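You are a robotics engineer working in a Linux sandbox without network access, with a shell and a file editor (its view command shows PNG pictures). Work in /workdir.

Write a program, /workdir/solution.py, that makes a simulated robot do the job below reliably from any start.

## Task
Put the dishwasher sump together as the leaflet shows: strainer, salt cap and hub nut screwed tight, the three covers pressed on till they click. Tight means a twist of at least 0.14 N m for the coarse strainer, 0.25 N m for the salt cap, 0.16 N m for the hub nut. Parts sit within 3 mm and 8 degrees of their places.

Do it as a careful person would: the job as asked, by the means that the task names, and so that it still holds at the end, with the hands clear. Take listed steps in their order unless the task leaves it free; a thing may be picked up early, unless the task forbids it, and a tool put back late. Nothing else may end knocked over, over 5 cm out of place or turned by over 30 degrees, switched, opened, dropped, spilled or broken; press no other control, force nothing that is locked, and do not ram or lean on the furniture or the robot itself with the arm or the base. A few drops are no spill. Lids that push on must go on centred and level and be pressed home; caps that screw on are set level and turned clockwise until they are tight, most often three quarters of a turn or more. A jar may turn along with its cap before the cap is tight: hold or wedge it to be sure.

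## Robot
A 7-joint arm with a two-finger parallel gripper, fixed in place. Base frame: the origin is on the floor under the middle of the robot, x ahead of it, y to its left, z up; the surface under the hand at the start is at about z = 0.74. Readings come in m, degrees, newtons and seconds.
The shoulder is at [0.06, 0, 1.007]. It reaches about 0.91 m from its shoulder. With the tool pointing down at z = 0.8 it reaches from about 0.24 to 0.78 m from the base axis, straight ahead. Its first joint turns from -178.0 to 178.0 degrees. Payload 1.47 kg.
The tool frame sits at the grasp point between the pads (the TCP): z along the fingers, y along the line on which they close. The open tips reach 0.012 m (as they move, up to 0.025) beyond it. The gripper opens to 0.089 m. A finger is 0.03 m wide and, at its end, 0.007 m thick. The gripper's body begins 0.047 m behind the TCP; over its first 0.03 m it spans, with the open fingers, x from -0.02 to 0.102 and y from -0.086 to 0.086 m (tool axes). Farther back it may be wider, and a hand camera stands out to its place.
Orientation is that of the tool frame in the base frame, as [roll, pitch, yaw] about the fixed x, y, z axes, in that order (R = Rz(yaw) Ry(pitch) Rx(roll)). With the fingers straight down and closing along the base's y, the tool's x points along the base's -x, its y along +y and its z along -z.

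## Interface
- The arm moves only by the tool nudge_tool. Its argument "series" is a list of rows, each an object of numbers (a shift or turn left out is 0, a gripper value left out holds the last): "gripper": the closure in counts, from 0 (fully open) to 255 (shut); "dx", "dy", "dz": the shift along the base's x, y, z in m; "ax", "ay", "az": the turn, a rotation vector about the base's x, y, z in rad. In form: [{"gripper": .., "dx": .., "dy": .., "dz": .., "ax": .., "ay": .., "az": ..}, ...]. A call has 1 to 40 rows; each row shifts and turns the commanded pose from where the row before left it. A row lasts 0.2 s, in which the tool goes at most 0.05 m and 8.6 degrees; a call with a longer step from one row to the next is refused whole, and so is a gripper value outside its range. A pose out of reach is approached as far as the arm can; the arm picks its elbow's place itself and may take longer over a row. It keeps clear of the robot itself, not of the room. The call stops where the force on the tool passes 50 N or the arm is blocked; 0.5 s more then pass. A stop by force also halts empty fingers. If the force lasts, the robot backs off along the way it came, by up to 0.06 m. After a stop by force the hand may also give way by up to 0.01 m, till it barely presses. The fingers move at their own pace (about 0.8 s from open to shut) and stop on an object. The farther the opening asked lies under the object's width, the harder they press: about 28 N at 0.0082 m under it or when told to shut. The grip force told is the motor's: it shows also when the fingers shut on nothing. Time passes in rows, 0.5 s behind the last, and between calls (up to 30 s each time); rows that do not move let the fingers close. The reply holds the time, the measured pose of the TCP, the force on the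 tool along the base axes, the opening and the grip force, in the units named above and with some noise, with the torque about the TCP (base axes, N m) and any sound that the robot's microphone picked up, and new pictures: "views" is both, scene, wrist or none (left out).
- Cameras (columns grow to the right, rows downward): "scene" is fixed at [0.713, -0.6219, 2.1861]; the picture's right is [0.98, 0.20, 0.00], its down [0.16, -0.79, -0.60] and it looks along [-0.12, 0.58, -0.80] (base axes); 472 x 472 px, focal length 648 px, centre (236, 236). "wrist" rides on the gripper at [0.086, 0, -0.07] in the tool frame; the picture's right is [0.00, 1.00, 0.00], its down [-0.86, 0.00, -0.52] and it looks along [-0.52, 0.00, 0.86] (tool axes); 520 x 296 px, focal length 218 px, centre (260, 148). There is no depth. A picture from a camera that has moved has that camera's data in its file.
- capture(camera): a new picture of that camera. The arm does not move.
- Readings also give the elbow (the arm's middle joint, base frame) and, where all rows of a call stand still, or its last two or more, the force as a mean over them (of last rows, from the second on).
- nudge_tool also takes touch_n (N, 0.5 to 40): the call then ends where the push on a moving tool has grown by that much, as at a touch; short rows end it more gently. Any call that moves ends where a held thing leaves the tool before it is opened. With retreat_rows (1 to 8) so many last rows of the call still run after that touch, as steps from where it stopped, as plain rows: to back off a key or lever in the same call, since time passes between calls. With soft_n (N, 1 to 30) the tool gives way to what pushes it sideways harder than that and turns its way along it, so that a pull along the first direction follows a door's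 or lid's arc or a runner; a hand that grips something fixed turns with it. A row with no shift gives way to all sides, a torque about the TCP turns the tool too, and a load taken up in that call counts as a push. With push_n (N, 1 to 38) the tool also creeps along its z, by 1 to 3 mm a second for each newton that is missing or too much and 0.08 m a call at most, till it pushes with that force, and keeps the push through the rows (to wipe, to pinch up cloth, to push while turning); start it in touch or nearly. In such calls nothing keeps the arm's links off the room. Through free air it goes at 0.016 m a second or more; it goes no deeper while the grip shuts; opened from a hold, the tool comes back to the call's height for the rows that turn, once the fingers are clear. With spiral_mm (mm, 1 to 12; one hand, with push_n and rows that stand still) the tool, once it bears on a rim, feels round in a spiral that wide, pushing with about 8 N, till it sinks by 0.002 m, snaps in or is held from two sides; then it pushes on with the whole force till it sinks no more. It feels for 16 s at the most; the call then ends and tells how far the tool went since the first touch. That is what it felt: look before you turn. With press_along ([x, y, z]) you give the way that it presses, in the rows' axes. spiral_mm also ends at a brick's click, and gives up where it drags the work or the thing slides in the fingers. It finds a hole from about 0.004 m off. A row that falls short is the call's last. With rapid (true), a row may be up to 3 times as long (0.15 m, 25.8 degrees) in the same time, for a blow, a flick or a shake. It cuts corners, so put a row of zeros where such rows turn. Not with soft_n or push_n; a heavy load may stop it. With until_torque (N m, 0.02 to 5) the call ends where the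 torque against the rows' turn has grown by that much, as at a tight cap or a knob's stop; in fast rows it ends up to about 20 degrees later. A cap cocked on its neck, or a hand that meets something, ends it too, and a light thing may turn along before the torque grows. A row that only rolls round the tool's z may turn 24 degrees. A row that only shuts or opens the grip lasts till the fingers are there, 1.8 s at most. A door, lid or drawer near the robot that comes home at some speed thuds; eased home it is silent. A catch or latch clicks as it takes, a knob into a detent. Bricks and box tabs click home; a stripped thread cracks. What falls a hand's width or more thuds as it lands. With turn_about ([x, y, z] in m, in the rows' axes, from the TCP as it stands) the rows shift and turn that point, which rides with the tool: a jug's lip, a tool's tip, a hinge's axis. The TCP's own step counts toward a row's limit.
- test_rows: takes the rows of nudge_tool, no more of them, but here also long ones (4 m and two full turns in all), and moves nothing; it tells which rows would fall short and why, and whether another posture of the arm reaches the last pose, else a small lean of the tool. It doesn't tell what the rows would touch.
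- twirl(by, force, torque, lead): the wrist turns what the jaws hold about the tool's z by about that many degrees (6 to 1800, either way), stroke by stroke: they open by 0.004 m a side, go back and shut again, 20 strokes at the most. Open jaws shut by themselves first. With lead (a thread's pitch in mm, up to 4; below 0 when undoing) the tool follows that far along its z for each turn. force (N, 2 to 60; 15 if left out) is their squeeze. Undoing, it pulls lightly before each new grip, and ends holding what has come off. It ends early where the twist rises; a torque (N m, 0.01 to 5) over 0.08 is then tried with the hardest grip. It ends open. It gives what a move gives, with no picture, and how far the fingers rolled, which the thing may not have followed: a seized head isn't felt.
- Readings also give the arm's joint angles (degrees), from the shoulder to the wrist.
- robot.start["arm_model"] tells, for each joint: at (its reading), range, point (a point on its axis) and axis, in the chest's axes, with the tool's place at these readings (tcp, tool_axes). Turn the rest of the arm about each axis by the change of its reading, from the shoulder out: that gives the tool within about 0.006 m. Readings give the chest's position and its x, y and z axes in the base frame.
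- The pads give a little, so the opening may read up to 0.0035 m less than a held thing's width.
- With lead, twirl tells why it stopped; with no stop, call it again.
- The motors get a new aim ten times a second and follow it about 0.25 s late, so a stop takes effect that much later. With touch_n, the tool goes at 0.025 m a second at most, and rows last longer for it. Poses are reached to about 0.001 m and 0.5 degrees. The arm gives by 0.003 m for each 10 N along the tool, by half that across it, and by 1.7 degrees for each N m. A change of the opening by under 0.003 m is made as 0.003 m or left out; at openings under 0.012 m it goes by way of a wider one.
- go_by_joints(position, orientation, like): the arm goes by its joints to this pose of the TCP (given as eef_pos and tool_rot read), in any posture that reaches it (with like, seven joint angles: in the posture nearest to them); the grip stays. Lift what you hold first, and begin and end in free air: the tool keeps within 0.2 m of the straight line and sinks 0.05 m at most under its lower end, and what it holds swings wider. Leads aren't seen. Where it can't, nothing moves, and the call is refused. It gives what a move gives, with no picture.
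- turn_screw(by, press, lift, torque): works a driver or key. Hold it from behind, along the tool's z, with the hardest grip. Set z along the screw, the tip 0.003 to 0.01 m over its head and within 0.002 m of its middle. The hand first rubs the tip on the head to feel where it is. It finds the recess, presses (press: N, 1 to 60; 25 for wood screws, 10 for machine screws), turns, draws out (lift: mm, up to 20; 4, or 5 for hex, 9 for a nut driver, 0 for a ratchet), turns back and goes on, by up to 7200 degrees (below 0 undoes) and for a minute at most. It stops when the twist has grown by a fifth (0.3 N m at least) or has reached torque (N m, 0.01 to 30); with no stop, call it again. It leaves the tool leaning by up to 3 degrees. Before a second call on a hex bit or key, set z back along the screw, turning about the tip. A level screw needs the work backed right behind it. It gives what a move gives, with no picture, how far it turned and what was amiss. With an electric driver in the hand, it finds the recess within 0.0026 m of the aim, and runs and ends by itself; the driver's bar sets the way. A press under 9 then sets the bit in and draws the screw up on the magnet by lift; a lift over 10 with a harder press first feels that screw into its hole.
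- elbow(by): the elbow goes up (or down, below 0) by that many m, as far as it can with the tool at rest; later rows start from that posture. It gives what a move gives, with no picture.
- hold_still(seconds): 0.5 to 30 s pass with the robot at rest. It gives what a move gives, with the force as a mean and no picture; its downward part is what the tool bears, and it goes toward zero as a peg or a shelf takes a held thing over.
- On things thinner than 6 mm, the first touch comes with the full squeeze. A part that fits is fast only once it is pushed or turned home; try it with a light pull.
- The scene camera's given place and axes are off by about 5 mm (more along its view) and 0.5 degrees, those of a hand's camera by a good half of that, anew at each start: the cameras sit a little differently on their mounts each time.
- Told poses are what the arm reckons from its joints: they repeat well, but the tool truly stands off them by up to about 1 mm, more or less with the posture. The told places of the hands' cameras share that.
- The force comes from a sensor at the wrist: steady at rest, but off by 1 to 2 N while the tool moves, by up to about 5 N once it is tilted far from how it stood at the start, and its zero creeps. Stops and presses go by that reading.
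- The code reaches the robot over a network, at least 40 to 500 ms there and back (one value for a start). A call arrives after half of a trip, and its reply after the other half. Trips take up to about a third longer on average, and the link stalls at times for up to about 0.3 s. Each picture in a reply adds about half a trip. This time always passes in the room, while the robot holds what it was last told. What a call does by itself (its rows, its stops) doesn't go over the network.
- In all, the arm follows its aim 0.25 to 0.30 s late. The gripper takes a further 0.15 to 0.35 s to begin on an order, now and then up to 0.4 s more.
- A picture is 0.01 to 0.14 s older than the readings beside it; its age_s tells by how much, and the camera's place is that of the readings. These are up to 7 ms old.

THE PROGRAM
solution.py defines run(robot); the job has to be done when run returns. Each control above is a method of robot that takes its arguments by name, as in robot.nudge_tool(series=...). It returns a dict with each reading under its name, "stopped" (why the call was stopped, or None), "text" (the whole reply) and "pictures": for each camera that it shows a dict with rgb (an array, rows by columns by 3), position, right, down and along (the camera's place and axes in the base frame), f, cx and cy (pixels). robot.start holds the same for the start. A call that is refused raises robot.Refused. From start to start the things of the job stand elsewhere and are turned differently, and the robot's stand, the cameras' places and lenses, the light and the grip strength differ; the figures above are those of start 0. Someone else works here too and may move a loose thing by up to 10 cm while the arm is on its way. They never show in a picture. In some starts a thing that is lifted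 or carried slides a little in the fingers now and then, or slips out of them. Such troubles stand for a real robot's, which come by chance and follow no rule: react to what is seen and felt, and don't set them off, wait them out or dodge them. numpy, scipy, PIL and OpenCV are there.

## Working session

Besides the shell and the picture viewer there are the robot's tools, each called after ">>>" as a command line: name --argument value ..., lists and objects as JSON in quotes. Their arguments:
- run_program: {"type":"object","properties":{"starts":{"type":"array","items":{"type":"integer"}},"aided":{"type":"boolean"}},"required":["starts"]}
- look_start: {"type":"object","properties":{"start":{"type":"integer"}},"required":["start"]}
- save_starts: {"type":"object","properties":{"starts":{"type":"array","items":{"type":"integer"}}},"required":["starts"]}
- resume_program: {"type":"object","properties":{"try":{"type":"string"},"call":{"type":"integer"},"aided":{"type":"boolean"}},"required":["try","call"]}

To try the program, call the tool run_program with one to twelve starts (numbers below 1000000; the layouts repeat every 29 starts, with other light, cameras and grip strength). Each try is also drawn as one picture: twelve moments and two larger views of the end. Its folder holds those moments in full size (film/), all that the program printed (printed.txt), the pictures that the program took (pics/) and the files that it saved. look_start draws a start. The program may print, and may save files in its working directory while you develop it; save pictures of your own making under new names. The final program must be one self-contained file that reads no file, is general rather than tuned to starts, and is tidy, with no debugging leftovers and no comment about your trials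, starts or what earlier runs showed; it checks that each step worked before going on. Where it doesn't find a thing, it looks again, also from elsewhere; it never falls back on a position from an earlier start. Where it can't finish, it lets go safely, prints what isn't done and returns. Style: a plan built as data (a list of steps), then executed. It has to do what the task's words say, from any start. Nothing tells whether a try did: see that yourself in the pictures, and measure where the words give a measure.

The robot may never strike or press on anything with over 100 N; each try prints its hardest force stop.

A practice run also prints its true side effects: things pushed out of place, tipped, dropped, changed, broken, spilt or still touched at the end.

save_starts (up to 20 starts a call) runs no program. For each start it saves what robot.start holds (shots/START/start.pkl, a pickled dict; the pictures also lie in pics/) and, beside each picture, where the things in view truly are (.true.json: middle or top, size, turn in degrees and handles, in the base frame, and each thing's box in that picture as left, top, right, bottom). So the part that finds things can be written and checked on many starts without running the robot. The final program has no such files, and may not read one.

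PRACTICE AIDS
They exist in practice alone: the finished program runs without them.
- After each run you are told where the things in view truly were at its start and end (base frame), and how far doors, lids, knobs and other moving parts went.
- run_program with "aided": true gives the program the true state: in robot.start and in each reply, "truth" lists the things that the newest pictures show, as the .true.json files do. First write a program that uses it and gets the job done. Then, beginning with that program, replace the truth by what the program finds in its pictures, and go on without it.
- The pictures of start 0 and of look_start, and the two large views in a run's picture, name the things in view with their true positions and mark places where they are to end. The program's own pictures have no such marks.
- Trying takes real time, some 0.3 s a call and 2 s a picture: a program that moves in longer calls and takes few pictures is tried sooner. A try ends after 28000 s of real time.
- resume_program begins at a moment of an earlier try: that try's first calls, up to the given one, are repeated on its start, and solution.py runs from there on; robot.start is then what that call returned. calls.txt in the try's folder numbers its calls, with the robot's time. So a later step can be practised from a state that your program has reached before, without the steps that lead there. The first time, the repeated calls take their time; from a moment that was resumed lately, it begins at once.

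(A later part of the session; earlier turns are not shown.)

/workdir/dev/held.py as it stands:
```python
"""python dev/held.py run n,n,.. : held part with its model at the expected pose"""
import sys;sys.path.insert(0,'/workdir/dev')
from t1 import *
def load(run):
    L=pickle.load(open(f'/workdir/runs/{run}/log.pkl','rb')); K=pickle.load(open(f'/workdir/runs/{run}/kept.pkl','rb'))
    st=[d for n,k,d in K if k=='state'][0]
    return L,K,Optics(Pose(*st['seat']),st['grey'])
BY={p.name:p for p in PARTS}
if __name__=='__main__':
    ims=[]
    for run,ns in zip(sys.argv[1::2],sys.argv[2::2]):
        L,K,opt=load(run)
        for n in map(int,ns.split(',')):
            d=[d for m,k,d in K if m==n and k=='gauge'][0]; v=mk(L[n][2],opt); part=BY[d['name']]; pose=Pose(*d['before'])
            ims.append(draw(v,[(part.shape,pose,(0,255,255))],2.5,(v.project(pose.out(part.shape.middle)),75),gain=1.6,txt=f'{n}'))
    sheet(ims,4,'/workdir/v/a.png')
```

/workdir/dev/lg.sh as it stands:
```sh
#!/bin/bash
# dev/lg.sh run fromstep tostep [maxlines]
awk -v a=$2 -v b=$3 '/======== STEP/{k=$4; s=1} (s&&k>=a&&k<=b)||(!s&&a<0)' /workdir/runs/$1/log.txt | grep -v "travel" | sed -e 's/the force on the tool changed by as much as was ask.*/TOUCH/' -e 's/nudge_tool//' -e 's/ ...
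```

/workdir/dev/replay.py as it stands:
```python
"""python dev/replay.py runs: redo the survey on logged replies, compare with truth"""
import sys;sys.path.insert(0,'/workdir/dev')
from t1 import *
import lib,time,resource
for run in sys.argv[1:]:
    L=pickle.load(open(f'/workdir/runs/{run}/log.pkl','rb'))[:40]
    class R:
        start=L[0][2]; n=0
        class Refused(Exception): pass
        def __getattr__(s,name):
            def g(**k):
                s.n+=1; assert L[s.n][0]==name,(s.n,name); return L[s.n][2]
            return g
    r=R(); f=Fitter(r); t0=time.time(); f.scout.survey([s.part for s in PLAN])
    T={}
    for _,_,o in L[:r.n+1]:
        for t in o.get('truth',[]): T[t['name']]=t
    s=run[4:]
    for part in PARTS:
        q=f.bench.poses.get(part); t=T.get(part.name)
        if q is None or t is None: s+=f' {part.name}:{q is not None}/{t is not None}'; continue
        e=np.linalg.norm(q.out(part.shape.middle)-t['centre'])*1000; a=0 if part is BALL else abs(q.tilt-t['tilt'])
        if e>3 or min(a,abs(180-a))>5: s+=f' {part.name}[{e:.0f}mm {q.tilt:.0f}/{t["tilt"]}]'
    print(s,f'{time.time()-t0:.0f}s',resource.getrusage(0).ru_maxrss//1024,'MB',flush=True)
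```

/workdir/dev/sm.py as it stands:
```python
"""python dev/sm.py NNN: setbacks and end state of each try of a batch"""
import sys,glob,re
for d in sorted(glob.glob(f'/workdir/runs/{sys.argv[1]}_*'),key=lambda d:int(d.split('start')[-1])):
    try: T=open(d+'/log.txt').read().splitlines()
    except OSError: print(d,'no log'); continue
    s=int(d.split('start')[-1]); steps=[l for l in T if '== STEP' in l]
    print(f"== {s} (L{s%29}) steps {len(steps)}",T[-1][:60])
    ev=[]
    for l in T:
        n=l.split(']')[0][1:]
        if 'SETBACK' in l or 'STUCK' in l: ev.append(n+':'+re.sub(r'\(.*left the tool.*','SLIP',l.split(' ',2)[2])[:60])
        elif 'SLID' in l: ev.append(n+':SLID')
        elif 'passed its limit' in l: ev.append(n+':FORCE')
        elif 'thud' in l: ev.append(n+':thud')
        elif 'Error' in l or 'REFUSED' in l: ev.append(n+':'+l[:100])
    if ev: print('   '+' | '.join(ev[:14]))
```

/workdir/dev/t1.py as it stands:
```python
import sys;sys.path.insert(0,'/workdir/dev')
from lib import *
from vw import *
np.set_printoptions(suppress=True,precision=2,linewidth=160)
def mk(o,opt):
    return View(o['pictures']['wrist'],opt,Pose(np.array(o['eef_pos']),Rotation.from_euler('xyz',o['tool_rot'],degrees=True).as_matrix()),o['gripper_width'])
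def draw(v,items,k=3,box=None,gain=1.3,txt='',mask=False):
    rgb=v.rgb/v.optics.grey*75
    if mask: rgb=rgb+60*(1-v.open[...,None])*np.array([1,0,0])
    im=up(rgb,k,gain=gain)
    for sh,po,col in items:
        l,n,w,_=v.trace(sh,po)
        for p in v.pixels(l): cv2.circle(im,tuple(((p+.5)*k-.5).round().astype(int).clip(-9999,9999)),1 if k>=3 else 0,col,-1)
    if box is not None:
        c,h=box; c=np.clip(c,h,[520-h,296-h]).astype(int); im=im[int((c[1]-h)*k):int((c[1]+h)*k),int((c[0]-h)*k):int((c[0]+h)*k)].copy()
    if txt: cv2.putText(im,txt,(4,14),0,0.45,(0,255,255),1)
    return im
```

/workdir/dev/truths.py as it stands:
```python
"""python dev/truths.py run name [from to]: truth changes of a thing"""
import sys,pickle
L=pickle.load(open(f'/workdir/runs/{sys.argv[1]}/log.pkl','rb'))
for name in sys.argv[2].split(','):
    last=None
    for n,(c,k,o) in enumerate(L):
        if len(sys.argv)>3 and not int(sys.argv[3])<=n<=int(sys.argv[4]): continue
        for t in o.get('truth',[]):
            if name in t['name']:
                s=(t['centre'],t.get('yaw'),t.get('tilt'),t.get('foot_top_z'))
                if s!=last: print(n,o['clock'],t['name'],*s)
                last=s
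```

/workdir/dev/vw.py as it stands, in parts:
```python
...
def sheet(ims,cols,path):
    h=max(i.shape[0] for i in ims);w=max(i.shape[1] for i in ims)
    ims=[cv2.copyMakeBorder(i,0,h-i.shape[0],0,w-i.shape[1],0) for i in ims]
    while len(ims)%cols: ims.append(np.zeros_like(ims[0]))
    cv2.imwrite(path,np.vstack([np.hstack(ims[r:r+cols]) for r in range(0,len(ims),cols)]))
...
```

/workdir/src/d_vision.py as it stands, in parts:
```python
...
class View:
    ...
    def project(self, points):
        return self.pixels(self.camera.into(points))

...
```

>>> run_program --starts '[120,127,131,107,108,109,112,114,115,117]' --aided true

```text
start 120: the program ran to its end; ended at 931 s after 306 calls; force stops 0; side effects: none; picture: runs/042_start120/film.png
truly, at the start (base frame, m): dishwasher sump middle [0.512, 0.286, 0.811], turned -45.0 degrees; pump impeller middle [0.275, 0.228, 0.752], turned 51.0 degrees; mesh filter middle [0.335, 0.591, 0.771], turned 103.0 degrees; flood float middle [0.344, 0.249, 0.751], turned 28.0 degrees; salt cap seal middle [0.593, 0.028, 0.763], turned -43.0 degrees; bearing ring middle [0.654, -0.029, 0.763], turned -43.0 degrees; spray arm middle [0.84, -0.086, 0.756], turned -45.0 degrees; thrust washer middle [0.718, 0.041, 0.762], turned -43.0 degrees; valve cap middle [0.224, 0.535, 0.766], turned -43.0 degrees; pump cover middle [0.279, 0.484, 0.767], turned -43.0 degrees; coarse strainer middle [0.315, 0.377, 0.78], turned -48.0 degrees; float dome middle [0.127, 0.581, 0.76], turned -109.0 degrees; salt cap middle [0.683, 0.164, 0.763], turned 65.0 degrees; hub nut middle [0.494, 0.029, 0.75], turned 7.0 degrees
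truly, at the end (base frame, m): dishwasher sump middle [0.512, 0.285, 0.811], turned -45.0 degrees; mesh filter middle [0.406, 0.321, 0.797], turned 132.0 degrees; flood float middle [0.624, 0.256, 0.789], turned 6.0 degrees; spray arm middle [0.537, 0.31, 0.856], turned -46.0 degrees; valve cap middle [0.484, 0.398, 0.792], turned -74.0 degrees; pump cover middle [0.471, 0.244, 0.794], turned -103.0 degrees; coarse strainer middle [0.406, 0.321, 0.807], turned -55.0 degrees; float dome middle [0.625, 0.256, 0.798], turned -169.0 degrees; salt cap middle [0.547, 0.179, 0.793], turned -76.0 degrees; hub nut middle [0.537, 0.31, 0.879], turned -67.0 degrees; sump leaflet middle [0.745, 0.486, 0.873], turned -41.0 degrees; sump parts board middle [0.282, 0.48, 0.748], turned -43.0 degrees; spray arm board middle [0.718, 0.053, 0.752], turned -44.0 degrees

start 127: the program ran to its end; ended at 936 s after 302 calls; force stops 0; side effects: none; picture: runs/042_start127/film.png
truly, at the start (base frame, m): dishwasher sump middle [0.472, 0.236, 0.811], turned -45.0 degrees; valve ball middle [0.26, 0.165, 0.75], turned 72.0 degrees; pump impeller middle [0.293, 0.535, 0.764], turned -57.0 degrees; mesh filter middle [0.066, 0.395, 0.766], turned -26.0 degrees; flood float middle [0.236, 0.63, 0.757], turned 153.0 degrees; salt cap seal middle [0.559, 0.005, 0.763], turned -53.0 degrees; bearing ring middle [0.609, -0.061, 0.763], turned -53.0 degrees; spray arm middle [0.752, -0.113, 0.757], turned 21.0 degrees; thrust washer middle [0.685, -0.004, 0.762], turned -53.0 degrees; valve cap middle [0.183, 0.501, 0.766], turned -45.0 degrees; pump cover middle [0.236, 0.448, 0.767], turned -45.0 degrees; coarse strainer middle [0.212, 0.226, 0.768],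 turned -138.0 degrees; float dome middle [0.34, 0.462, 0.772], turned 150.0 degrees; salt cap middle [0.67, 0.074, 0.763], turned -145.0 degrees; hub nut middle [0.727, 0.17, 0.762], turned -37.0 degrees; sump parts board middle [0.24, 0.445, 0.748], turned -45.0 degrees
truly, at the end (base frame, m): dishwasher sump middle [0.468, 0.231, 0.811], turned -46.0 degrees; mesh filter middle [0.363, 0.268, 0.797], turned -87.0 degrees; flood float middle [0.58, 0.2, 0.789], turned 91.0 degrees; salt cap seal middle [0.5, 0.124, 0.78], turned -29.0 degrees; spray arm middle [0.492, 0.255, 0.856], turned -46.0 degrees; valve cap middle [0.442, 0.344, 0.792], turned -76.0 degrees; pump cover middle [0.426, 0.19, 0.794], turned -108.0 degrees; coarse strainer middle [0.362, 0.268, 0.807], turned -147.0 degrees; float dome middle [0.58, 0.2, 0.798], turned 112.0 degrees; salt cap middle [0.501, 0.124, 0.793], turned 82.0 degrees; hub nut middle [0.493, 0.255, 0.879], turned -171.0 degrees; sump leaflet middle [0.7, 0.45, 0.873], turned -37.0 degrees; spray arm board middle [0.681, 0.003, 0.752], turned -54.0 degrees; sump parts board middle [0.24, 0.445, 0.748], turned -45.0 degrees

start 131: the program ran to its end; ended at 948 s after 313 calls; force stops 0; side effects: none; picture: runs/042_start131/film.png
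truly, at the start (base frame, m): dishwasher sump middle [0.547, 0.25, 0.811], turned -45.0 degrees; valve ball middle [0.393, 0.365, 0.762], turned 174.0 degrees; pump impeller middle [0.342, 0.528, 0.764], turned -70.0 degrees; mesh filter middle [0.49, 0.495, 0.765], turned -39.0 degrees; flood float middle [0.387, 0.456, 0.763], turned -132.0 degrees; salt cap seal middle [0.637, 0.008, 0.763], turned -53.0 degrees; bearing ring middle [0.687, -0.059, 0.763], turned -53.0 degrees; spray arm middle [0.852, -0.108, 0.749], turned -143.0 degrees; thrust washer middle [0.762, -0.001, 0.762], turned -53.0 degrees; valve cap middle [0.254, 0.501, 0.766], turned -45.0 degrees; pump cover middle [0.307, 0.448, 0.767], turned -45.0 degrees; coarse strainer middle [0.439, 0.416, 0.78], turned -35.0 degrees; float dome middle [0.125, 0.451, 0.767], turned -38.0 degrees; salt cap middle [0.782, 0.157, 0.763], turned -75.0 degrees; hub nut middle [0.846, 0.042, 0.762], turned -101.0 degrees; sump parts board middle [0.31, 0.445, 0.748], turned -45.0 degrees
truly, at the end (base frame, m): dishwasher sump middle [0.546, 0.248, 0.811], turned -44.0 degrees; mesh filter middle [0.441, 0.283, 0.797], turned -66.0 degrees; flood float middle [0.66, 0.222, 0.789], turned 147.0 degrees; salt cap seal middle [0.583, 0.142, 0.78], turned -23.0 degrees; spray arm middle [0.571, 0.274, 0.856], turned 135.0 degrees; valve cap middle [0.517, 0.361, 0.792], turned -75.0 degrees; pump cover middle [0.506, 0.207, 0.794], turned -98.0 degrees; coarse strainer middle [0.44, 0.283, 0.807], turned -41.0 degrees; float dome middle [0.66, 0.221, 0.798], turned -103.0 degrees; salt cap middle [0.583, 0.142, 0.793], turned 47.0 degrees; hub nut middle [0.571, 0.273, 0.879], turned -74.0 degrees; sump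 leaflet middle [0.748, 0.428, 0.873], turned -46.0 degrees; sump parts board middle [0.31, 0.445, 0.748], turned -45.0 degrees; spray arm board middle [0.761, 0.0, 0.752], turned -52.0 degrees

start 107: the program ran to its end; ended at 982 s after 305 calls; force stops 0; side effects: none; picture: runs/042_start107/film.png
truly, at the start (base frame, m): dishwasher sump middle [0.506, 0.353, 0.811], turned -44.0 degrees; valve ball middle [0.313, 0.581, 0.762], turned 105.0 degrees; pump impeller middle [0.457, 0.579, 0.758], turned 146.0 degrees; mesh filter middle [0.305, 0.492, 0.771], turned 0.0 degrees; flood float middle [0.351, 0.271, 0.751], turned -40.0 degrees; salt cap seal middle [0.6, 0.11, 0.763], turned -42.0 degrees; bearing ring middle [0.661, 0.054, 0.763], turned -42.0 degrees; spray arm middle [0.834, 0.106, 0.761], turned 39.0 degrees; thrust washer middle [0.725, 0.125, 0.762], turned -42.0 degrees; valve cap middle [0.21, 0.612, 0.766], turned -48.0 degrees; pump cover middle [0.26, 0.556, 0.767], turned -48.0 degrees; coarse strainer middle [0.124, 0.462, 0.768], turned -158.0 degrees; float dome middle [0.096, 0.578, 0.769], turned 125.0 degrees; salt cap middle [0.663, 0.18, 0.763], turned -42.0 degrees; hub nut middle [0.87, 0.029, 0.75], turned -128.0 degrees
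truly, at the end (base frame, m): dishwasher sump middle [0.505, 0.352, 0.811], turned -45.0 degrees; mesh filter middle [0.399, 0.388, 0.797], turned -14.0 degrees; flood float middle [0.618, 0.323, 0.789], turned -54.0 degrees; salt cap seal middle [0.54, 0.247, 0.78], turned 4.0 degrees; spray arm middle [0.531, 0.377, 0.856], turned -45.0 degrees; valve cap middle [0.477, 0.465, 0.792], turned -79.0 degrees; pump cover middle [0.464, 0.311, 0.794], turned -101.0 degrees; coarse strainer middle [0.399, 0.388, 0.807], turned 166.0 degrees; float dome middle [0.618, 0.324, 0.798], turned 65.0 degrees; salt cap middle [0.54, 0.246, 0.793], turned -48.0 degrees; hub nut middle [0.53, 0.377, 0.879], turned -102.0 degrees; sump leaflet middle [0.73, 0.55, 0.873], turned -52.0 degrees; spray arm board middle [0.72, 0.132, 0.752], turned -43.0 degrees; sump parts board middle [0.263, 0.553, 0.748], turned -48.0 degrees

start 108: the program ran to its end; ended at 947 s after 291 calls; force stops 0; side effects: none; picture: runs/042_start108/film.png
truly, at the start (base frame, m): dishwasher sump middle [0.506, 0.273, 0.811], turned -49.0 degrees; valve ball middle [0.322, 0.565, 0.762], turned -132.0 degrees; pump impeller middle [0.337, 0.202, 0.752], turned 134.0 degrees; mesh filter middle [0.232, 0.325, 0.771], turned -66.0 degrees; flood float middle [0.206, 0.643, 0.751], turned 104.0 degrees; salt cap seal middle [0.6, 0.036, 0.763], turned -45.0 degrees; bearing ring middle [0.658, -0.023, 0.763], turned -45.0 degrees; spray arm middle [0.842, -0.062, 0.757], turned 133.0 degrees; thrust washer middle [0.725, 0.044, 0.762], turned -45.0 degrees; valve cap middle [0.224, 0.539, 0.766], turned -47.0 degrees; pump cover middle [0.275, 0.484, 0.767], turned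 -47.0 degrees; coarse strainer middle [0.329, 0.435, 0.78], turned -33.0 degrees; float dome middle [0.425, 0.505, 0.772], turned -158.0 degrees; salt cap middle [0.797, 0.167, 0.763], turned 6.0 degrees; hub nut middle [0.536, 0.001, 0.75], turned -170.0 degrees; sump parts board middle [0.278, 0.48, 0.748], turned -47.0 degrees
truly, at the end (base frame, m): dishwasher sump middle [0.505, 0.274, 0.811], turned -49.0 degrees; mesh filter middle [0.402, 0.317, 0.797], turned -84.0 degrees; flood float middle [0.616, 0.238, 0.789], turned 55.0 degrees; salt cap seal middle [0.533, 0.165, 0.78], turned 7.0 degrees; spray arm middle [0.532, 0.297, 0.856], turned 130.0 degrees; valve cap middle [0.485, 0.389, 0.792], turned -82.0 degrees; pump cover middle [0.461, 0.236, 0.794], turned -126.0 degrees; coarse strainer middle [0.402, 0.316, 0.807], turned -50.0 degrees; float dome middle [0.616, 0.238, 0.798], turned 175.0 degrees; salt cap middle [0.533, 0.165, 0.793], turned 134.0 degrees; hub nut middle [0.532, 0.297, 0.879], turned 8.0 degrees; sump leaflet middle [0.721, 0.492, 0.873], turned -45.0 degrees; spray arm board middle [0.72, 0.051, 0.752], turned -45.0 degrees; sump parts board middle [0.278, 0.48, 0.748], turned -47.0 degrees

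start 109: the program ran to its end; ended at 948 s after 312 calls; force stops 0; side effects: none; picture: runs/042_start109/film.png
truly, at the start (base frame, m): dishwasher sump middle [0.519, 0.422, 0.811], turned -48.0 degrees; valve ball middle [0.38, 0.535, 0.75], turned 33.0 degrees; pump impeller middle [0.297, 0.414, 0.752], turned -164.0 degrees; mesh filter middle [0.239, 0.787, 0.765], turned 72.0 degrees; flood float middle [0.175, 0.545, 0.763], turned 38.0 degrees; salt cap seal middle [0.603, 0.194, 0.763], turned -46.0 degrees; bearing ring middle [0.661, 0.134, 0.763], turned -46.0 degrees; spray arm middle [0.882, 0.119, 0.749], turned -118.0 degrees; thrust washer middle [0.729, 0.2, 0.762], turned -46.0 degrees; valve cap middle [0.219, 0.678, 0.766], turned -45.0 degrees; pump cover middle [0.272, 0.625, 0.767], turned -45.0 degrees; coarse strainer middle [0.375, 0.635, 0.78], turned -125.0 degrees; float dome middle [0.053, 0.627, 0.76], turned 83.0 degrees; salt cap middle [0.457, 0.235, 0.751], turned -149.0 degrees; hub nut middle [0.818, 0.332, 0.756], turned 165.0 degrees; sump parts board middle [0.275, 0.622, 0.748], turned -45.0 degrees
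truly, at the end (base frame, m): dishwasher sump middle [0.518, 0.418, 0.811], turned -49.0 degrees; mesh filter middle [0.414, 0.46, 0.797], turned 41.0 degrees; flood float middle [0.629, 0.383, 0.789], turned -1.0 degrees; salt cap seal middle [0.548, 0.31, 0.78], turned -3.0 degrees; spray arm middle [0.544, 0.441, 0.856], turned -48.0 degrees; valve cap middle [0.497, 0.533, 0.792], turned -71.0 degrees; pump cover middle [0.475, 0.38, 0.794], turned -62.0 degrees; coarse strainer middle [0.414, 0.46, 0.807], turned -142.0 degrees; float dome middle [0.629, 0.383, 0.798], turned 26.0 degrees; salt cap middle [0.547, 0.31, 0.793], turned 72.0 degrees; hub nut middle [0.544, 0.441, 0.879], turned -178.0 degrees; sump leaflet middle [0.692, 0.626, 0.873], turned -48.0 degrees; spray arm board middle [0.725, 0.207, 0.752], turned -47.0 degrees; sump parts board middle [0.275, 0.622, 0.748], turned -45.0 degrees

start 112: the program ran to its end; ended at 593 s after 210 calls; force stops 0; side effects: none; picture: runs/042_start112/film.png
truly, at the start (base frame, m): dishwasher sump middle [0.514, 0.288, 0.811], turned -51.0 degrees; valve ball middle [0.109, 0.421, 0.75], turned 68.0 degrees; pump impeller middle [0.185, 0.378, 0.76], turned 105.0 degrees; mesh filter middle [0.249, 0.296, 0.765], turned -174.0 degrees; flood float middle [0.313, 0.412, 0.763], turned -133.0 degrees; salt cap seal middle [0.604, 0.052, 0.763], turned -45.0 degrees; bearing ring middle [0.663, -0.006, 0.763], turned -45.0 degrees; spray arm middle [0.784, 0.006, 0.761], turned 45.0 degrees; thrust washer middle [0.73, 0.061, 0.762], turned -45.0 degrees; valve cap middle [0.229, 0.548, 0.766], turned -46.0 degrees; pump cover middle [0.281, 0.494, 0.767], turned -46.0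 degrees; coarse strainer middle [0.383, 0.529, 0.78], turned -41.0 degrees; float dome middle [0.252, 0.661, 0.766], turned -1.0 degrees; salt cap middle [0.382, 0.15, 0.751], turned -43.0 degrees; hub nut middle [0.84, -0.033, 0.75], turned -107.0 degrees
truly, at the end (base frame, m): dishwasher sump middle [0.514, 0.288, 0.811], turned -51.0 degrees; valve ball middle [0.497, 0.404, 0.788], turned -108.0 degrees; mesh filter middle [0.249, 0.296, 0.765], turned -174.0 degrees; flood float middle [0.622, 0.248, 0.789], turned -168.0 degrees; salt cap seal middle [0.604, 0.052, 0.763], turned -45.0 degrees; bearing ring middle [0.663, -0.006, 0.763], turned -45.0 degrees; spray arm middle [0.784, 0.006, 0.761], turned 45.0 degrees; thrust washer middle [0.73, 0.061, 0.762], turned -45.0 degrees; valve cap middle [0.298, 0.42, 0.766], turned 99.0 degrees; pump cover middle [0.468, 0.252, 0.794], turned -105.0 degrees; coarse strainer middle [0.383, 0.529, 0.78], turned -41.0 degrees; float dome middle [0.623, 0.248, 0.798], turned -52.0 degrees; salt cap middle [0.382, 0.15, 0.751], turned -43.0 degrees; hub nut middle [0.84, -0.033, 0.75], turned -107.0 degrees; sump parts board middle [0.284, 0.49, 0.748], turned -46.0 degrees; dishtowel middle [0.404, 0.695, 0.768], its own corners [[0.359, 0.679, 0.741], [0.338, 0.743, 0.766], [0.327, 0.709, 0.768], [0.516, 0.639, 0.754]], 16% lying open
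valve cap: the arm stopped on its way (the held thing left the tool; the commanded pose is now the measured one)
valve cap: it does not go onto its seat
valve cap: it does not go onto its seat
valve cap: it does not go onto its seat
valve cap: it does not go onto its seat
valve cap: it does not go onto its seat
valve cap: it does not go onto its seat
valve cap: it does not go onto its seat
Stopped, as the valve cap could not be fitted. Not done: valve cap, salt cap seal, mesh filter, salt cap, coarse strainer, bearing ring, spray arm, thrust washer, hub nut.

start 114: the program ran to its end; ended at 1042 s after 331 calls; force stops 1, the hardest at 50 N; side effects: none; picture: runs/042_start114/film.png
truly, at the start (base frame, m): dishwasher sump middle [0.526, 0.206, 0.811], turned -46.0 degrees; valve ball middle [0.275, 0.532, 0.762], turned 143.0 degrees; pump impeller middle [0.31, 0.168, 0.752], turned -23.0 degrees; mesh filter middle [0.401, 0.053, 0.759], turned -53.0 degrees; flood float middle [0.225, 0.257, 0.763], turned -100.0 degrees; salt cap seal middle [0.61, -0.025, 0.763], turned -47.0 degrees; bearing ring middle [0.666, -0.086, 0.763], turned -47.0 degrees; spray arm middle [0.788, -0.079, 0.761], turned 43.0 degrees; thrust washer middle [0.736, -0.022, 0.762], turned -47.0 degrees; valve cap middle [0.221, 0.482, 0.766], turned -57.0 degrees; pump cover middle [0.262, 0.419, 0.767], turned -57.0 degrees; coarse strainer middle [0.221, 0.341, 0.78], turned -30.0 degrees; float dome middle [0.317, 0.463, 0.772], turned 120.0 degrees; salt cap middle [0.535, -0.065, 0.751], turned -113.0 degrees; hub nut middle [0.815, 0.096, 0.762], turned 80.0 degrees; sump parts board middle [0.264, 0.415, 0.748], turned -57.0 degrees
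truly, at the end (base frame, m): dishwasher sump middle [0.524, 0.204, 0.811], turned -48.0 degrees; mesh filter middle [0.42, 0.244, 0.797], turned -25.0 degrees; flood float middle [0.636, 0.171, 0.789], turned -147.0 degrees; salt cap seal middle [0.555, 0.098, 0.78], turned -28.0 degrees; spray arm middle [0.55, 0.228, 0.856], turned 133.0 degrees; valve cap middle [0.501, 0.318, 0.792], turned -96.0 degrees; pump cover middle [0.482, 0.165, 0.794], turned -104.0 degrees; coarse strainer middle [0.42, 0.244, 0.807], turned -61.0 degrees; float dome middle [0.636, 0.171, 0.798], turned 72.0 degrees; salt cap middle [0.555, 0.097, 0.793], turned -140.0 degrees; hub nut middle [0.55, 0.228, 0.879], turned 102.0 degrees; sump leaflet middle [0.746, 0.415, 0.873], turned -41.0 degrees; spray arm board middle [0.732, -0.012, 0.752], turned -49.0 degrees; sump parts board middle [0.264, 0.415, 0.748], turned -57.0 degrees
spray arm: it is not home
spray arm: the arm stopped on its way (stopped in row 3: the force on the tool passed its limit at 50 N (the readings are from after the stop); the commanded pose is now the measured one)

start 115: the program ran to its end; ended at 1085 s after 359 calls; force stops 0; side effects: none; picture: runs/042_start115/film.png
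truly, at the start (base frame, m): dishwasher sump middle [0.519, 0.378, 0.811], turned -45.0 degrees; valve ball middle [0.103, 0.455, 0.75], turned -1.0 degrees; pump impeller middle [0.368, 0.599, 0.764], turned -66.0 degrees; mesh filter middle [0.2, 0.476, 0.771], turned 146.0 degrees; flood float middle [0.06, 0.537, 0.751], turned 48.0 degrees; salt cap seal middle [0.599, 0.138, 0.763], turned -54.0 degrees; bearing ring middle [0.647, 0.07, 0.763], turned -54.0 degrees; spray arm middle [0.85, 0.037, 0.755], turned -123.0 degrees; thrust washer middle [0.724, 0.126, 0.762], turned -54.0 degrees; valve cap middle [0.219, 0.607, 0.766], turned -45.0 degrees; pump cover middle [0.272, 0.554, 0.767], turned -45.0 degrees; coarse strainer middle [0.263, 0.669, 0.78], turned 43.0 degrees; float dome middle [0.336, 0.31, 0.76], turned -116.0 degrees; salt cap middle [0.732, 0.273, 0.763], turned -70.0 degrees; hub nut middle [0.861, 0.206, 0.756], turned -149.0 degrees; sump parts board middle [0.275, 0.551, 0.748], turned -45.0 degrees
truly, at the end (base frame, m): dishwasher sump middle [0.517, 0.378, 0.811], turned -46.0 degrees; mesh filter middle [0.412, 0.415, 0.797], turned 122.0 degrees; flood float middle [0.629, 0.348, 0.789], turned -53.0 degrees; salt cap seal middle [0.549, 0.27, 0.78], turned -25.0 degrees; spray arm middle [0.542, 0.402, 0.856], turned -45.0 degrees; valve cap middle [0.491, 0.491, 0.792], turned -69.0 degrees; pump cover middle [0.475, 0.337, 0.794], turned -99.0 degrees; coarse strainer middle [0.412, 0.415, 0.807], turned 21.0 degrees; float dome middle [0.63, 0.347, 0.798], turned -132.0 degrees; salt cap middle [0.551, 0.271, 0.793], turned 40.0 degrees; hub nut middle [0.542, 0.402, 0.879], turned -111.0 degrees; sump leaflet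 middle [0.728, 0.559, 0.873], turned -43.0 degrees; sump parts board middle [0.275, 0.551, 0.748], turned -45.0 degrees; spray arm board middle [0.721, 0.137, 0.752], turned -56.0 degrees
salt cap seal: it is not home

start 117: the program ran to its end; ended at 915 s after 310 calls; force stops 0; side effects: none; picture: runs/042_start117/film.png
truly, at the start (base frame, m): dishwasher sump middle [0.614, 0.269, 0.811], turned -47.0 degrees; valve ball middle [0.46, 0.552, 0.762], turned -20.0 degrees; pump impeller middle [0.396, 0.259, 0.758], turned 139.0 degrees; mesh filter middle [0.468, 0.14, 0.759], turned -3.0 degrees; flood float middle [0.186, 0.406, 0.751], turned 32.0 degrees; salt cap seal middle [0.713, 0.014, 0.763], turned -48.0 degrees; bearing ring middle [0.768, -0.047, 0.763], turned -48.0 degrees; spray arm middle [0.838, -0.129, 0.761], turned 59.0 degrees; thrust washer middle [0.839, 0.016, 0.762], turned -48.0 degrees; valve cap middle [0.325, 0.501, 0.766], turned -45.0 degrees; pump cover middle [0.378, 0.448, 0.767], turned -45.0 degrees; coarse strainer middle [0.477, 0.438, 0.78], turned -138.0 degrees; float dome middle [0.235, 0.513, 0.76], turned -145.0 degrees; salt cap middle [0.908, 0.067, 0.763], turned 69.0 degrees; hub nut middle [0.857, 0.189, 0.762], turned -137.0 degrees; sump parts board middle [0.381, 0.445, 0.748], turned -45.0 degrees
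truly, at the end (base frame, m): dishwasher sump middle [0.614, 0.269, 0.811], turned -47.0 degrees; mesh filter middle [0.51, 0.309, 0.797], turned 10.0 degrees; flood float middle [0.726, 0.237, 0.789], turned -7.0 degrees; salt cap seal middle [0.645, 0.163, 0.78], turned -39.0 degrees; spray arm middle [0.64, 0.294, 0.856], turned -48.0 degrees; valve cap middle [0.591, 0.384, 0.792], turned -69.0 degrees; pump cover middle [0.572, 0.23, 0.794], turned -101.0 degrees; coarse strainer middle [0.51, 0.309, 0.807], turned -148.0 degrees; float dome middle [0.726, 0.237, 0.798], turned 168.0 degrees; salt cap middle [0.646, 0.162, 0.793], turned -152.0 degrees; hub nut middle [0.64, 0.293, 0.879], turned -122.0 degrees; sump leaflet middle [0.807, 0.465, 0.873], turned -39.0 degrees; sump parts board middle [0.381, 0.445, 0.748], turned -45.0 degrees; spray arm board middle [0.834, 0.02, 0.752], turned -47.0 degrees
```

```bash
cd /workdir; python dev/sm.py 042
```

```text
== 107 (L20) steps 14 [305] wall 1210.82 cpu 76.52 MB 271.32 pics 82
== 108 (L21) steps 14 [291] wall 1189.62 cpu 75.71 MB 251.88 pics 78
== 109 (L22) steps 14 [312] wall 1131.80 cpu 77.18 MB 274.85 pics 83
   103:SLID | 187:SLID
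== 112 (L25) steps 6 [210] wall 841.05 cpu 50.31 MB 271.41 pics 49
   122:valve cap the arm stopped on its way SLIP | 145:valve cap it does not go onto its seat | 155:valve cap it does not go onto its seat | 163:valve cap it does not go onto its seat | 173:valve cap it does not go onto its seat | 183:valve cap it does not go onto its seat | 191:valve cap it does not go onto its seat | 201:valve cap it does not go onto its seat | 201:the valve cap could not be fitted
== 114 (L27) steps 14 [331] wall 1257.56 cpu 83.22 MB 275.25 pics 94
   260:spray arm it is not home | 269:FORCE | 269:spray arm the arm stopped on its way (stopped in row 3: the 
== 115 (L28) steps 14 [359] wall 1230.22 cpu 81.09 MB 262.61 pics 98
   191:salt cap seal it is not home
== 117 (L1) steps 14 [310] wall 1114.19 cpu 70.54 MB 268.15 pics 85
== 120 (L4) steps 14 [306] wall 1138.77 cpu 82.24 MB 285.73 pics 85
== 127 (L11) steps 14 [302] wall 1135.47 cpu 76.73 MB 279.65 pics 82
   172:SLID
== 131 (L15) steps 14 [313] wall 1144.59 cpu 83.83 MB 257.74 pics 87
```

```bash
cd /workdir; dev/lg.sh 042_start112 5 6 26 | cut -c1-170; python dev/truths.py 042_start112 "valve cap" 110 146 | cut -c1-120 | tail -12; echo; dev/lg.sh 042_start114 11 12 60 | cut -c1-210; python dev/truths.py 042_start114 "spray arm" 245 290 | grep -v board| cut -c1-120 | tail -24
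```

```text
[113] ======== STEP 5 valve cap clock 245.70
[113] plan valve cap lean 0.00 [-0. 0. 30.3] 0.00 50.00
[116] close look valve cap 0.97 [-0.1 0.1 -0.] 0.00 0.00
[119] gripped [-0.4 -0. 0.3] 35.60 36.00 28.00 [0.4 -0.1 0.3]
[119] gauge valve cap 0.70 [0.2 -0.3 -0.] [-0. -0.1 -0.] 
[120] lifted True [-0.1 -0.1 -0.1]
[122] go_by_joints {} -> [227.5 547.5 879.9] F [0.6, 0.0, 0.2] Tz 0.00 w 0.00 22.20 ['stopped: the held thing left the tool; the commanded pose is now the measured one'] 
[122] SETBACK valve cap the arm stopped on its way (the held thing left the tool; the commanded pose is now the measured one)
[129] board 1.50 1.55 [-1. -0.2 -0.] 0.03
[129] seen valve cap 0.73 [158.5 629.1 740.] 0.00
[129] plan valve cap lean 0.00 [0. -0. 30.3] 0.00 50.00
[131] close look valve cap 0.77 [-0.3 -0.2 0.] 0.00 0.00
[134] gripped [-0.2 0.1 -0.1] 36.00 36.00 27.00 [0.4 -0.3 0.3]
[134] gauge valve cap 0.68 [-0.3 -0.1 -0.1] [0. 0.9 -0.] 
[135] lifted True [-0.1 0.1 -0.2]
[138] gauge valve cap 0.74 [0.1 -0.2 -0.6] [0. 0.5 -0.] 
[138] sump now 0.55 [-0.6 -1. 0.] 0.40
[140] {'touch_n': 4} -> [496.6 403.9 828.] F [0.3, -0.3, 1.4] Tz 0.01 w 36.00 27.50 [] row 5: TOUCH
[140] down valve cap 20.51 [0.2 -0.1] [0.3 -0.3 1.4]
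[141] {'push_n': 8, 'spiral_mm': 3} -> [498.1 407.3 827.3] F [0.65, -0.76, 8.02] Tz 0.01 w 36.00 27.70 ['the tool went since the first touch: [0.0005, 0.0021, -0.0002]'] 
[142] {'touch_n': 4} -> [498. 407.1 827.7] F [0.5, -0.4, 2.3] Tz 0.00 w 36.00 27.00 [] row 3: TOUCH
[142] down valve cap 20.20 [1.7 3.2] [0.5 -0.4 2.3]
[143] {'push_n': 8, 'spiral_mm': 3} -> [498.6 410.6 827.1] F [0.71, -0.82, 7.89] Tz -0.01 w 36.00 28.40 ['the tool went since the first touch: [0.0011, 0.0024, -0.0002]']
[144] {'touch_n': 4} -> [498.1 410.6 827.5] F [0.7, -0.3, 2.2] Tz -0.01 w 36.00 28.10 [] row 3: TOUCH
[144] down valve cap 20.00 [1.9 6.6] [0.7 -0.3 2.2]
[145] lifted True [0.4 -0.2 -0.2]
134 288.2 valve cap [0.158, 0.629, 0.754] 124.0 180 [0.74, 0.768]
135 290.2 valve cap [0.158, 0.629, 0.77] 124.0 180 [0.756, 0.784]
136 291.9 valve cap [0.159, 0.629, 0.864] 124.0 180 [0.85, 0.878]
137 293.5 valve cap [0.497, 0.405, 0.864] 87.0 179 [0.849, 0.878]
138 294.7 valve cap [0.498, 0.405, 0.827] 87.0 179 [0.813, 0.842]
139 296.5 valve cap [0.497, 0.404, 0.815] 87.0 179 [0.801, 0.83]
140 298.1 valve cap [0.497, 0.404, 0.812] 87.0 179 [0.797, 0.826]
141 315.4 valve cap [0.498, 0.407, 0.811] 87.0 179 [0.797, 0.826]
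143 333.8 valve cap [0.499, 0.41, 0.811] 86.0 179 [0.796, 0.826]
144 335.0 valve cap [0.498, 0.41, 0.811] 86.0 178 [0.797, 0.826]
145 336.6 valve cap [0.498, 0.409, 0.82] 87.0 178 [0.805, 0.835]
146 337.8 valve cap [0.498, 0.409, 0.848] 87.0 178 [0.833, 0.863]

[240] ======== STEP 11 spray arm clock 661.60
[240] plan spray arm lean 7.50 [-1.2 0. 29.9] 0.64 88.00
[242] close look spray arm 0.58 [-0.6 0.8 0.2] 0.00 0.00
[245] gripped [-0.6 -0.1 -0.] 43.90 44.00 27.60 [0. -0.2 -0.8]
[245] gauge spray arm 0.61 [0.6 0.6 -0.] [0. 1.1 0.1] 
[246] lifted True [-0.2 0.2 -0.6]
[249] gauge spray arm 0.29 [0. -0.4 0.3] [3.4 0.3 -30.9] 
[249] sump now 0.66 [-0.2 -0. -0.] 0.07
[251] {'touch_n': 4} -> [551. 228.8 897.] F [-0.3, -0.8, -1.2] Tz 0.01 w 43.90 27.80 [] row 13: TOUCH
[251] down spray arm 88.77 [-0.1 -0.9] [-0.3 -0.8 -1.2]
[252] {'push_n': 8, 'spiral_mm': 3} -> [550.1 229. 876.9] F [-0.87, -1.0, 2.14] Tz 0.00 w 43.90 27.60 ['the tool went since the first touch: [-0.0009, 0.0001, -0.0198]'] row 5: it sank and b
[253] down spray arm 69.47 [-0.8 -1.1] [0.3 0. -1.9]
[256] sump now 0.79 [0.2 0.3 0.] 0.00
[256] ON SEAT spray arm 0.69 0.69 [0.2 -0.1 68.5] 0.33
[260] ON SEAT spray arm 0.65 0.65 [0.9 0.1 68.6] 0.68
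[260] SETBACK spray arm it is not home
[263] sump now 0.85 [0.6 -0. -0.] -0.14
[263] ON SEAT spray arm 0.71 0.71 [0.4 -0. 67.8] 1.21
[267] ON SEAT spray arm 0.65 0.64 [0.5 0.1 68.7] 0.27
[267] plan spray arm lean 0.27 [-0. -0. 29.9] 0.82 88.00
[269] {} -> [551.4 226.8 907.2] F [-0.06, -0.73, 2.9] Tz 0.00 w 41.10 1.90 [] row 3: the force on the tool passed its limit at 50 N (the 
[269] SETBACK spray arm the arm stopped on its way (stopped in row 3: the force on the tool passed its limit at 50 N (the readings are from after the stop); the commanded pose is now the mea
[272] sump now 0.81 [-0.4 -0.6 0.] 0.08
[272] ON SEAT spray arm 0.65 0.65 [0.1 -0.1 68.4] 0.37
[276] ON SEAT spray arm 0.65 0.65 [0.5 0.5 68.8] 1.39
[276] plan spray arm lean 1.39 [-0. 0. 29.9] 0.82 88.00
[278] close look spray arm 0.67 [-0.4 0.6 0.1] 1.27 1.39
[281] gripped [0.3 1.4 0.3] 43.90 44.00 28.00 [-3.6 -2.4 1.5]
[281] gauge spray arm 0.43 [0.4 0.4 0.] [0. 0.2 -0.1] 
[282] lifted True [-3.1 -1.1 -2.1]
[285] gauge spray arm 0.40 [0.1 -0.9 1.] [0. -0.2 1.4] 
[285] sump now 0.83 [-0. 0.7 -0.] 0.01
[287] down spray arm 70.22 [-0.5 -0.5] [-0.8 -1.3 -1.4]
[290] sump now 0.83 [-0.5 -0.1 -0.] 0.14
[290] ON SEAT spray arm 0.69 0.69 [0.1 0.4 67.5] 1.16
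[290] ======== STEP 12 thrust washer clock 780.10
[290] plan thrust washer lean 0.00 [0. -0. 22.2] 0.00 44.00
[292] close look thrust washer 0.77 [-1. 0.7 -0.] 0.00 0.00
[295] gripped [0. -0. -1.2] 29.90 30.00 27.70 [-0.2 -0.6 -0.3]
[295] gauge thrust washer 0.70 [-0.1 -0.4 0.] [-0. 0.2 -0.] 
[296] lifted True [-0. 0. -0.2]
[299] gauge thrust washer 0.74 [0. 0.4 0.2] [0. 0.1 -0.] 
[299] sump now 0.75 [0.4 -0.3 -0.] -0.17
[301] down thrust washer 94.84 [-0.1 0.1] [-0.2 -0.1 -1.1]
[304] sump now 0.81 [-0. -0.4 -0.] -0.06
[304] ON SEAT thrust washer 0.73 0.66 [-0. 0.2 87.2] 1.02
248 683.0 spray arm [0.551, 0.23, 0.919] -47.0 1 [0.907, 0.931]
249 684.3 spray arm [0.551, 0.229, 0.907] -47.0 1 [0.895, 0.919]
250 686.7 spray arm [0.551, 0.229, 0.896] -78.0 1 [0.884, 0.908]
251 690.0 spray arm [0.551, 0.228, 0.876] -78.0 1 [0.864, 0.888]
252 693.7 spray arm [0.55, 0.228, 0.856] -78.0 0 [0.846, 0.866]
253 695.0 spray arm [0.55, 0.228, 0.857] -78.0 0 [0.847, 0.867]
254 696.7 spray arm [0.55, 0.228, 0.856] -78.0 0 [0.847, 0.865]
260 709.3 spray arm [0.55, 0.228, 0.856] -78.0 0 [0.847, 0.865]
261 711.3 spray arm [0.55, 0.228, 0.856] -78.0 0 [0.847, 0.865]
262 712.8 spray arm [0.55, 0.228, 0.856] -78.0 0 [0.847, 0.865]
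263 714.6 spray arm [0.55, 0.228, 0.856] -78.0 0 [0.847, 0.865]
264 716.9 spray arm [0.55, 0.228, 0.856] -78.0 0 [0.847, 0.865]
267 724.1 spray arm [0.55, 0.228, 0.856] -78.0 0 [0.847, 0.865]
268 730.3 spray arm [0.55, 0.228, 0.856] -78.0 0 [0.847, 0.865]
276 744.4 spray arm [0.55, 0.228, 0.856] -78.0 0 [0.847, 0.865]
277 750.5 spray arm [0.55, 0.228, 0.856] -78.0 0 [0.847, 0.865]
281 759.3 spray arm [0.551, 0.228, 0.856] -79.0 0 [0.847, 0.865]
282 761.6 spray arm [0.551, 0.228, 0.869] -79.0 0 [0.859, 0.878]
283 763.2 spray arm [0.553, 0.228, 0.919] -79.0 0 [0.91, 0.928]
284 767.0 spray arm [0.552, 0.228, 0.919] 131.0 2 [0.908, 0.929]
285 768.3 spray arm [0.552, 0.228, 0.908] 131.0 2 [0.897, 0.918]
286 770.3 spray arm [0.551, 0.229, 0.896] 133.0 2 [0.886, 0.906]
287 775.4 spray arm [0.55, 0.228, 0.858] 133.0 2 [0.848, 0.868]
288 777.1 spray arm [0.55, 0.228, 0.856] 132.0 0 [0.847, 0.865]
```

```bash
cd /workdir; cat > dev/crop.py <<'E'
"""python dev/crop.py run name n,n .. : crops around the true place of a part"""
import sys;sys.path.insert(0,'/workdir/dev')
from held import *
ims=[]
a=sys.argv[1:]
for run,name,ns in zip(a[0::3],a[1::3],a[2::3]):
    L,K,opt=load(run)
    for n in map(int,ns.split(',')):
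        while 'wrist' not in L[n][2].get('pictures',{}): n+=1
        T=[t for m in [*range(n,-1,-1)] for t in L[m][2].get('truth',[]) if t['name']==name]
        v=mk(L[n][2],opt); ims.append(draw(v,[],2.6,(v.project(np.array(T[0]['centre'])),60),gain=1.6,txt=f'{n} T{T[0]["tilt"]}'))
sheet(ims,4,'/workdir/v/a.png')
E
python dev/crop.py 042_start112 "valve cap" 116,119,131,134,138 042_start114 "spray arm" 245,249,285
```

```text
(no output)
```

View /workdir/v/a.png

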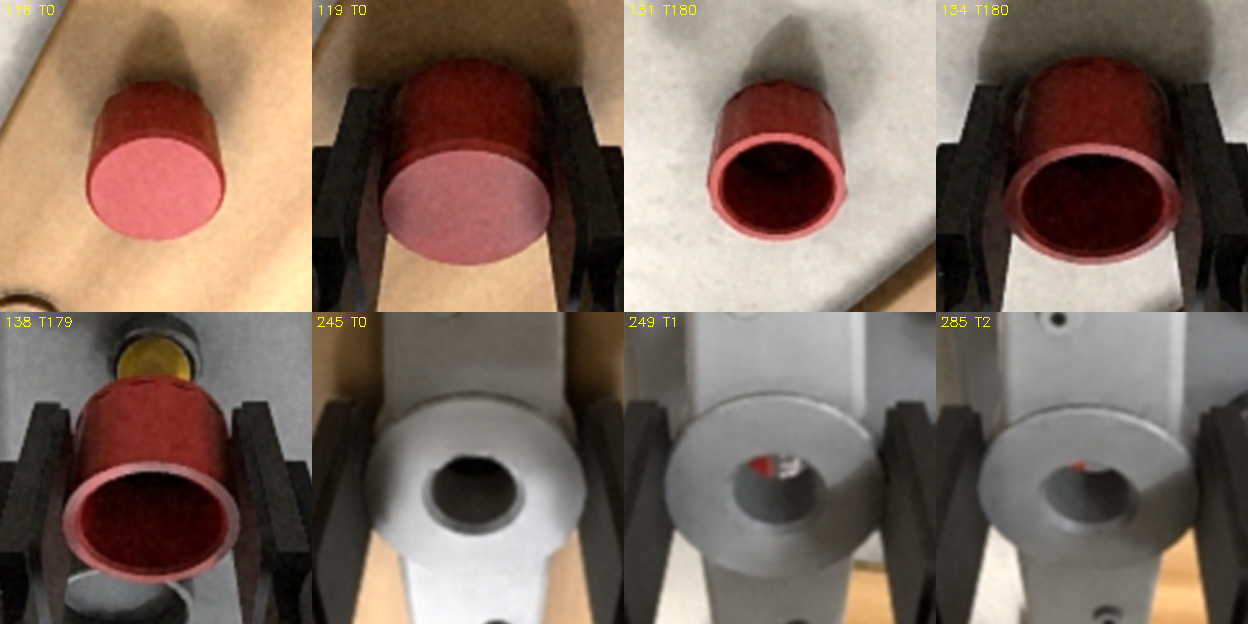

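```bash
cd /workdir; cat dev/exp.py; ls dev/*.py | tr '\n' ' '; sed -n '/^class Winged/,/^class Board/p' src/b_shapes.py
```

```text
"""python dev/exp.py run step file: solution.py that resumes that run at that step and calls trial(fitter) from the file"""
import sys,os,subprocess
out=subprocess.run(['python','/workdir/dev/resume.py',sys.argv[1],sys.argv[2]],capture_output=True,text=True); print(out.stdout,out.stderr)
open('/tmp/hook.py','w').write('''
def _truth(name):
    for t in _REC[0].log[-1][2].get('truth',[]):
        if t['name'].endswith(name): return np.array(t['centre'])*1000,t['yaw'],t['tilt'],np.array(t['foot_top_z'])*1000
def _say(f,txt,name):
    a=f.arm; trace(txt,'tcp',a.pose.p*1000,'w',a.opening*1000,'grip',a.grip,'F',a.force,'|',*(_truth(name) or ()))
def run(robot):
    f=Fitter(robot); resume(f); trial(f)
''')
os.system(f'python /workdir/dev/build.py /tmp/res.py /tmp/hook.py {sys.argv[3]} dev/rec.py')
dev/ba.py dev/base0.py dev/build.py dev/caps.py dev/closelooks.py dev/col.py dev/col2.py dev/col3.py dev/collect.py dev/crop.py dev/data.py dev/ed.py dev/exp.py dev/falsepos.py dev/gauge2.py dev/gauges.py dev/held.py dev/hooks.py dev/lib.py dev/meas.py dev/off.py dev/pics.py dev/prep.py dev/prof.py dev/rec.py dev/replay.py dev/resume.py dev/rings.py dev/s1.py dev/s2.py dev/s3.py dev/slides.py dev/slipon.py dev/sm.py dev/sumpv.py dev/t1.py dev/t_far.py dev/t_furn.py dev/t_ik.py dev/t_loc.py dev/t_plan.py dev/t_sump.py dev/trace.py dev/truths.py dev/vw.py class Winged(Lathe):
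    """A hub with two tapered wings along x; a wing is (root x, half width, tip x, half width, bottom, top)."""
    least_tilt = 2.5

    def __init__(self, profile, rings, wing):
        super().__init__(profile, rings)
        self.wing = x0, w0, x1, w1, bottom, top = np.array(wing, float) * MM
        lines = [line_edges([i * x0, j * w0, top], [i * x1, j * w1, top], pitch=5 * MM) for i in (1, -1) for j in (1, -1)]
        for i in (1, -1):
            tip = ring_edges(w1, top, centre=(i * x1, 0))
            lines.append(tip[i * tip[:, 0] > x1])
        self.outline, self.hub, self.extent = np.vstack(lines), Lathe(profile, rings), x1 + w1
        self.hull = np.vstack([self.hull, self.outline[:, :3], self.outline[:, :3] - Z * (top - bottom)])
        self.skin = grid(np.linspace(x0, x1, 5), [-5 * MM, 5 * MM], [top])
        self.skin = np.vstack([self.skin, self.skin * [-1, 1, 1]])

    def distance(self, points):
        x0, w0, x1, w1, bottom, top = self.wing
        x = np.abs(points[..., 0])
        flat = np.hypot(x - np.clip(x, x0, x1), points[..., 1]) - np.interp(x, [x0, x1], [w0, w1])
        wing = np.maximum(flat, np.maximum(bottom - points[..., 2], points[..., 2] - top))
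        return np.minimum(super().distance(points), np.maximum(wing, 0.6 * x0 - x))

    def edges(self, eye):
        return np.vstack([super().edges(eye), self.outline])


class Board:
```

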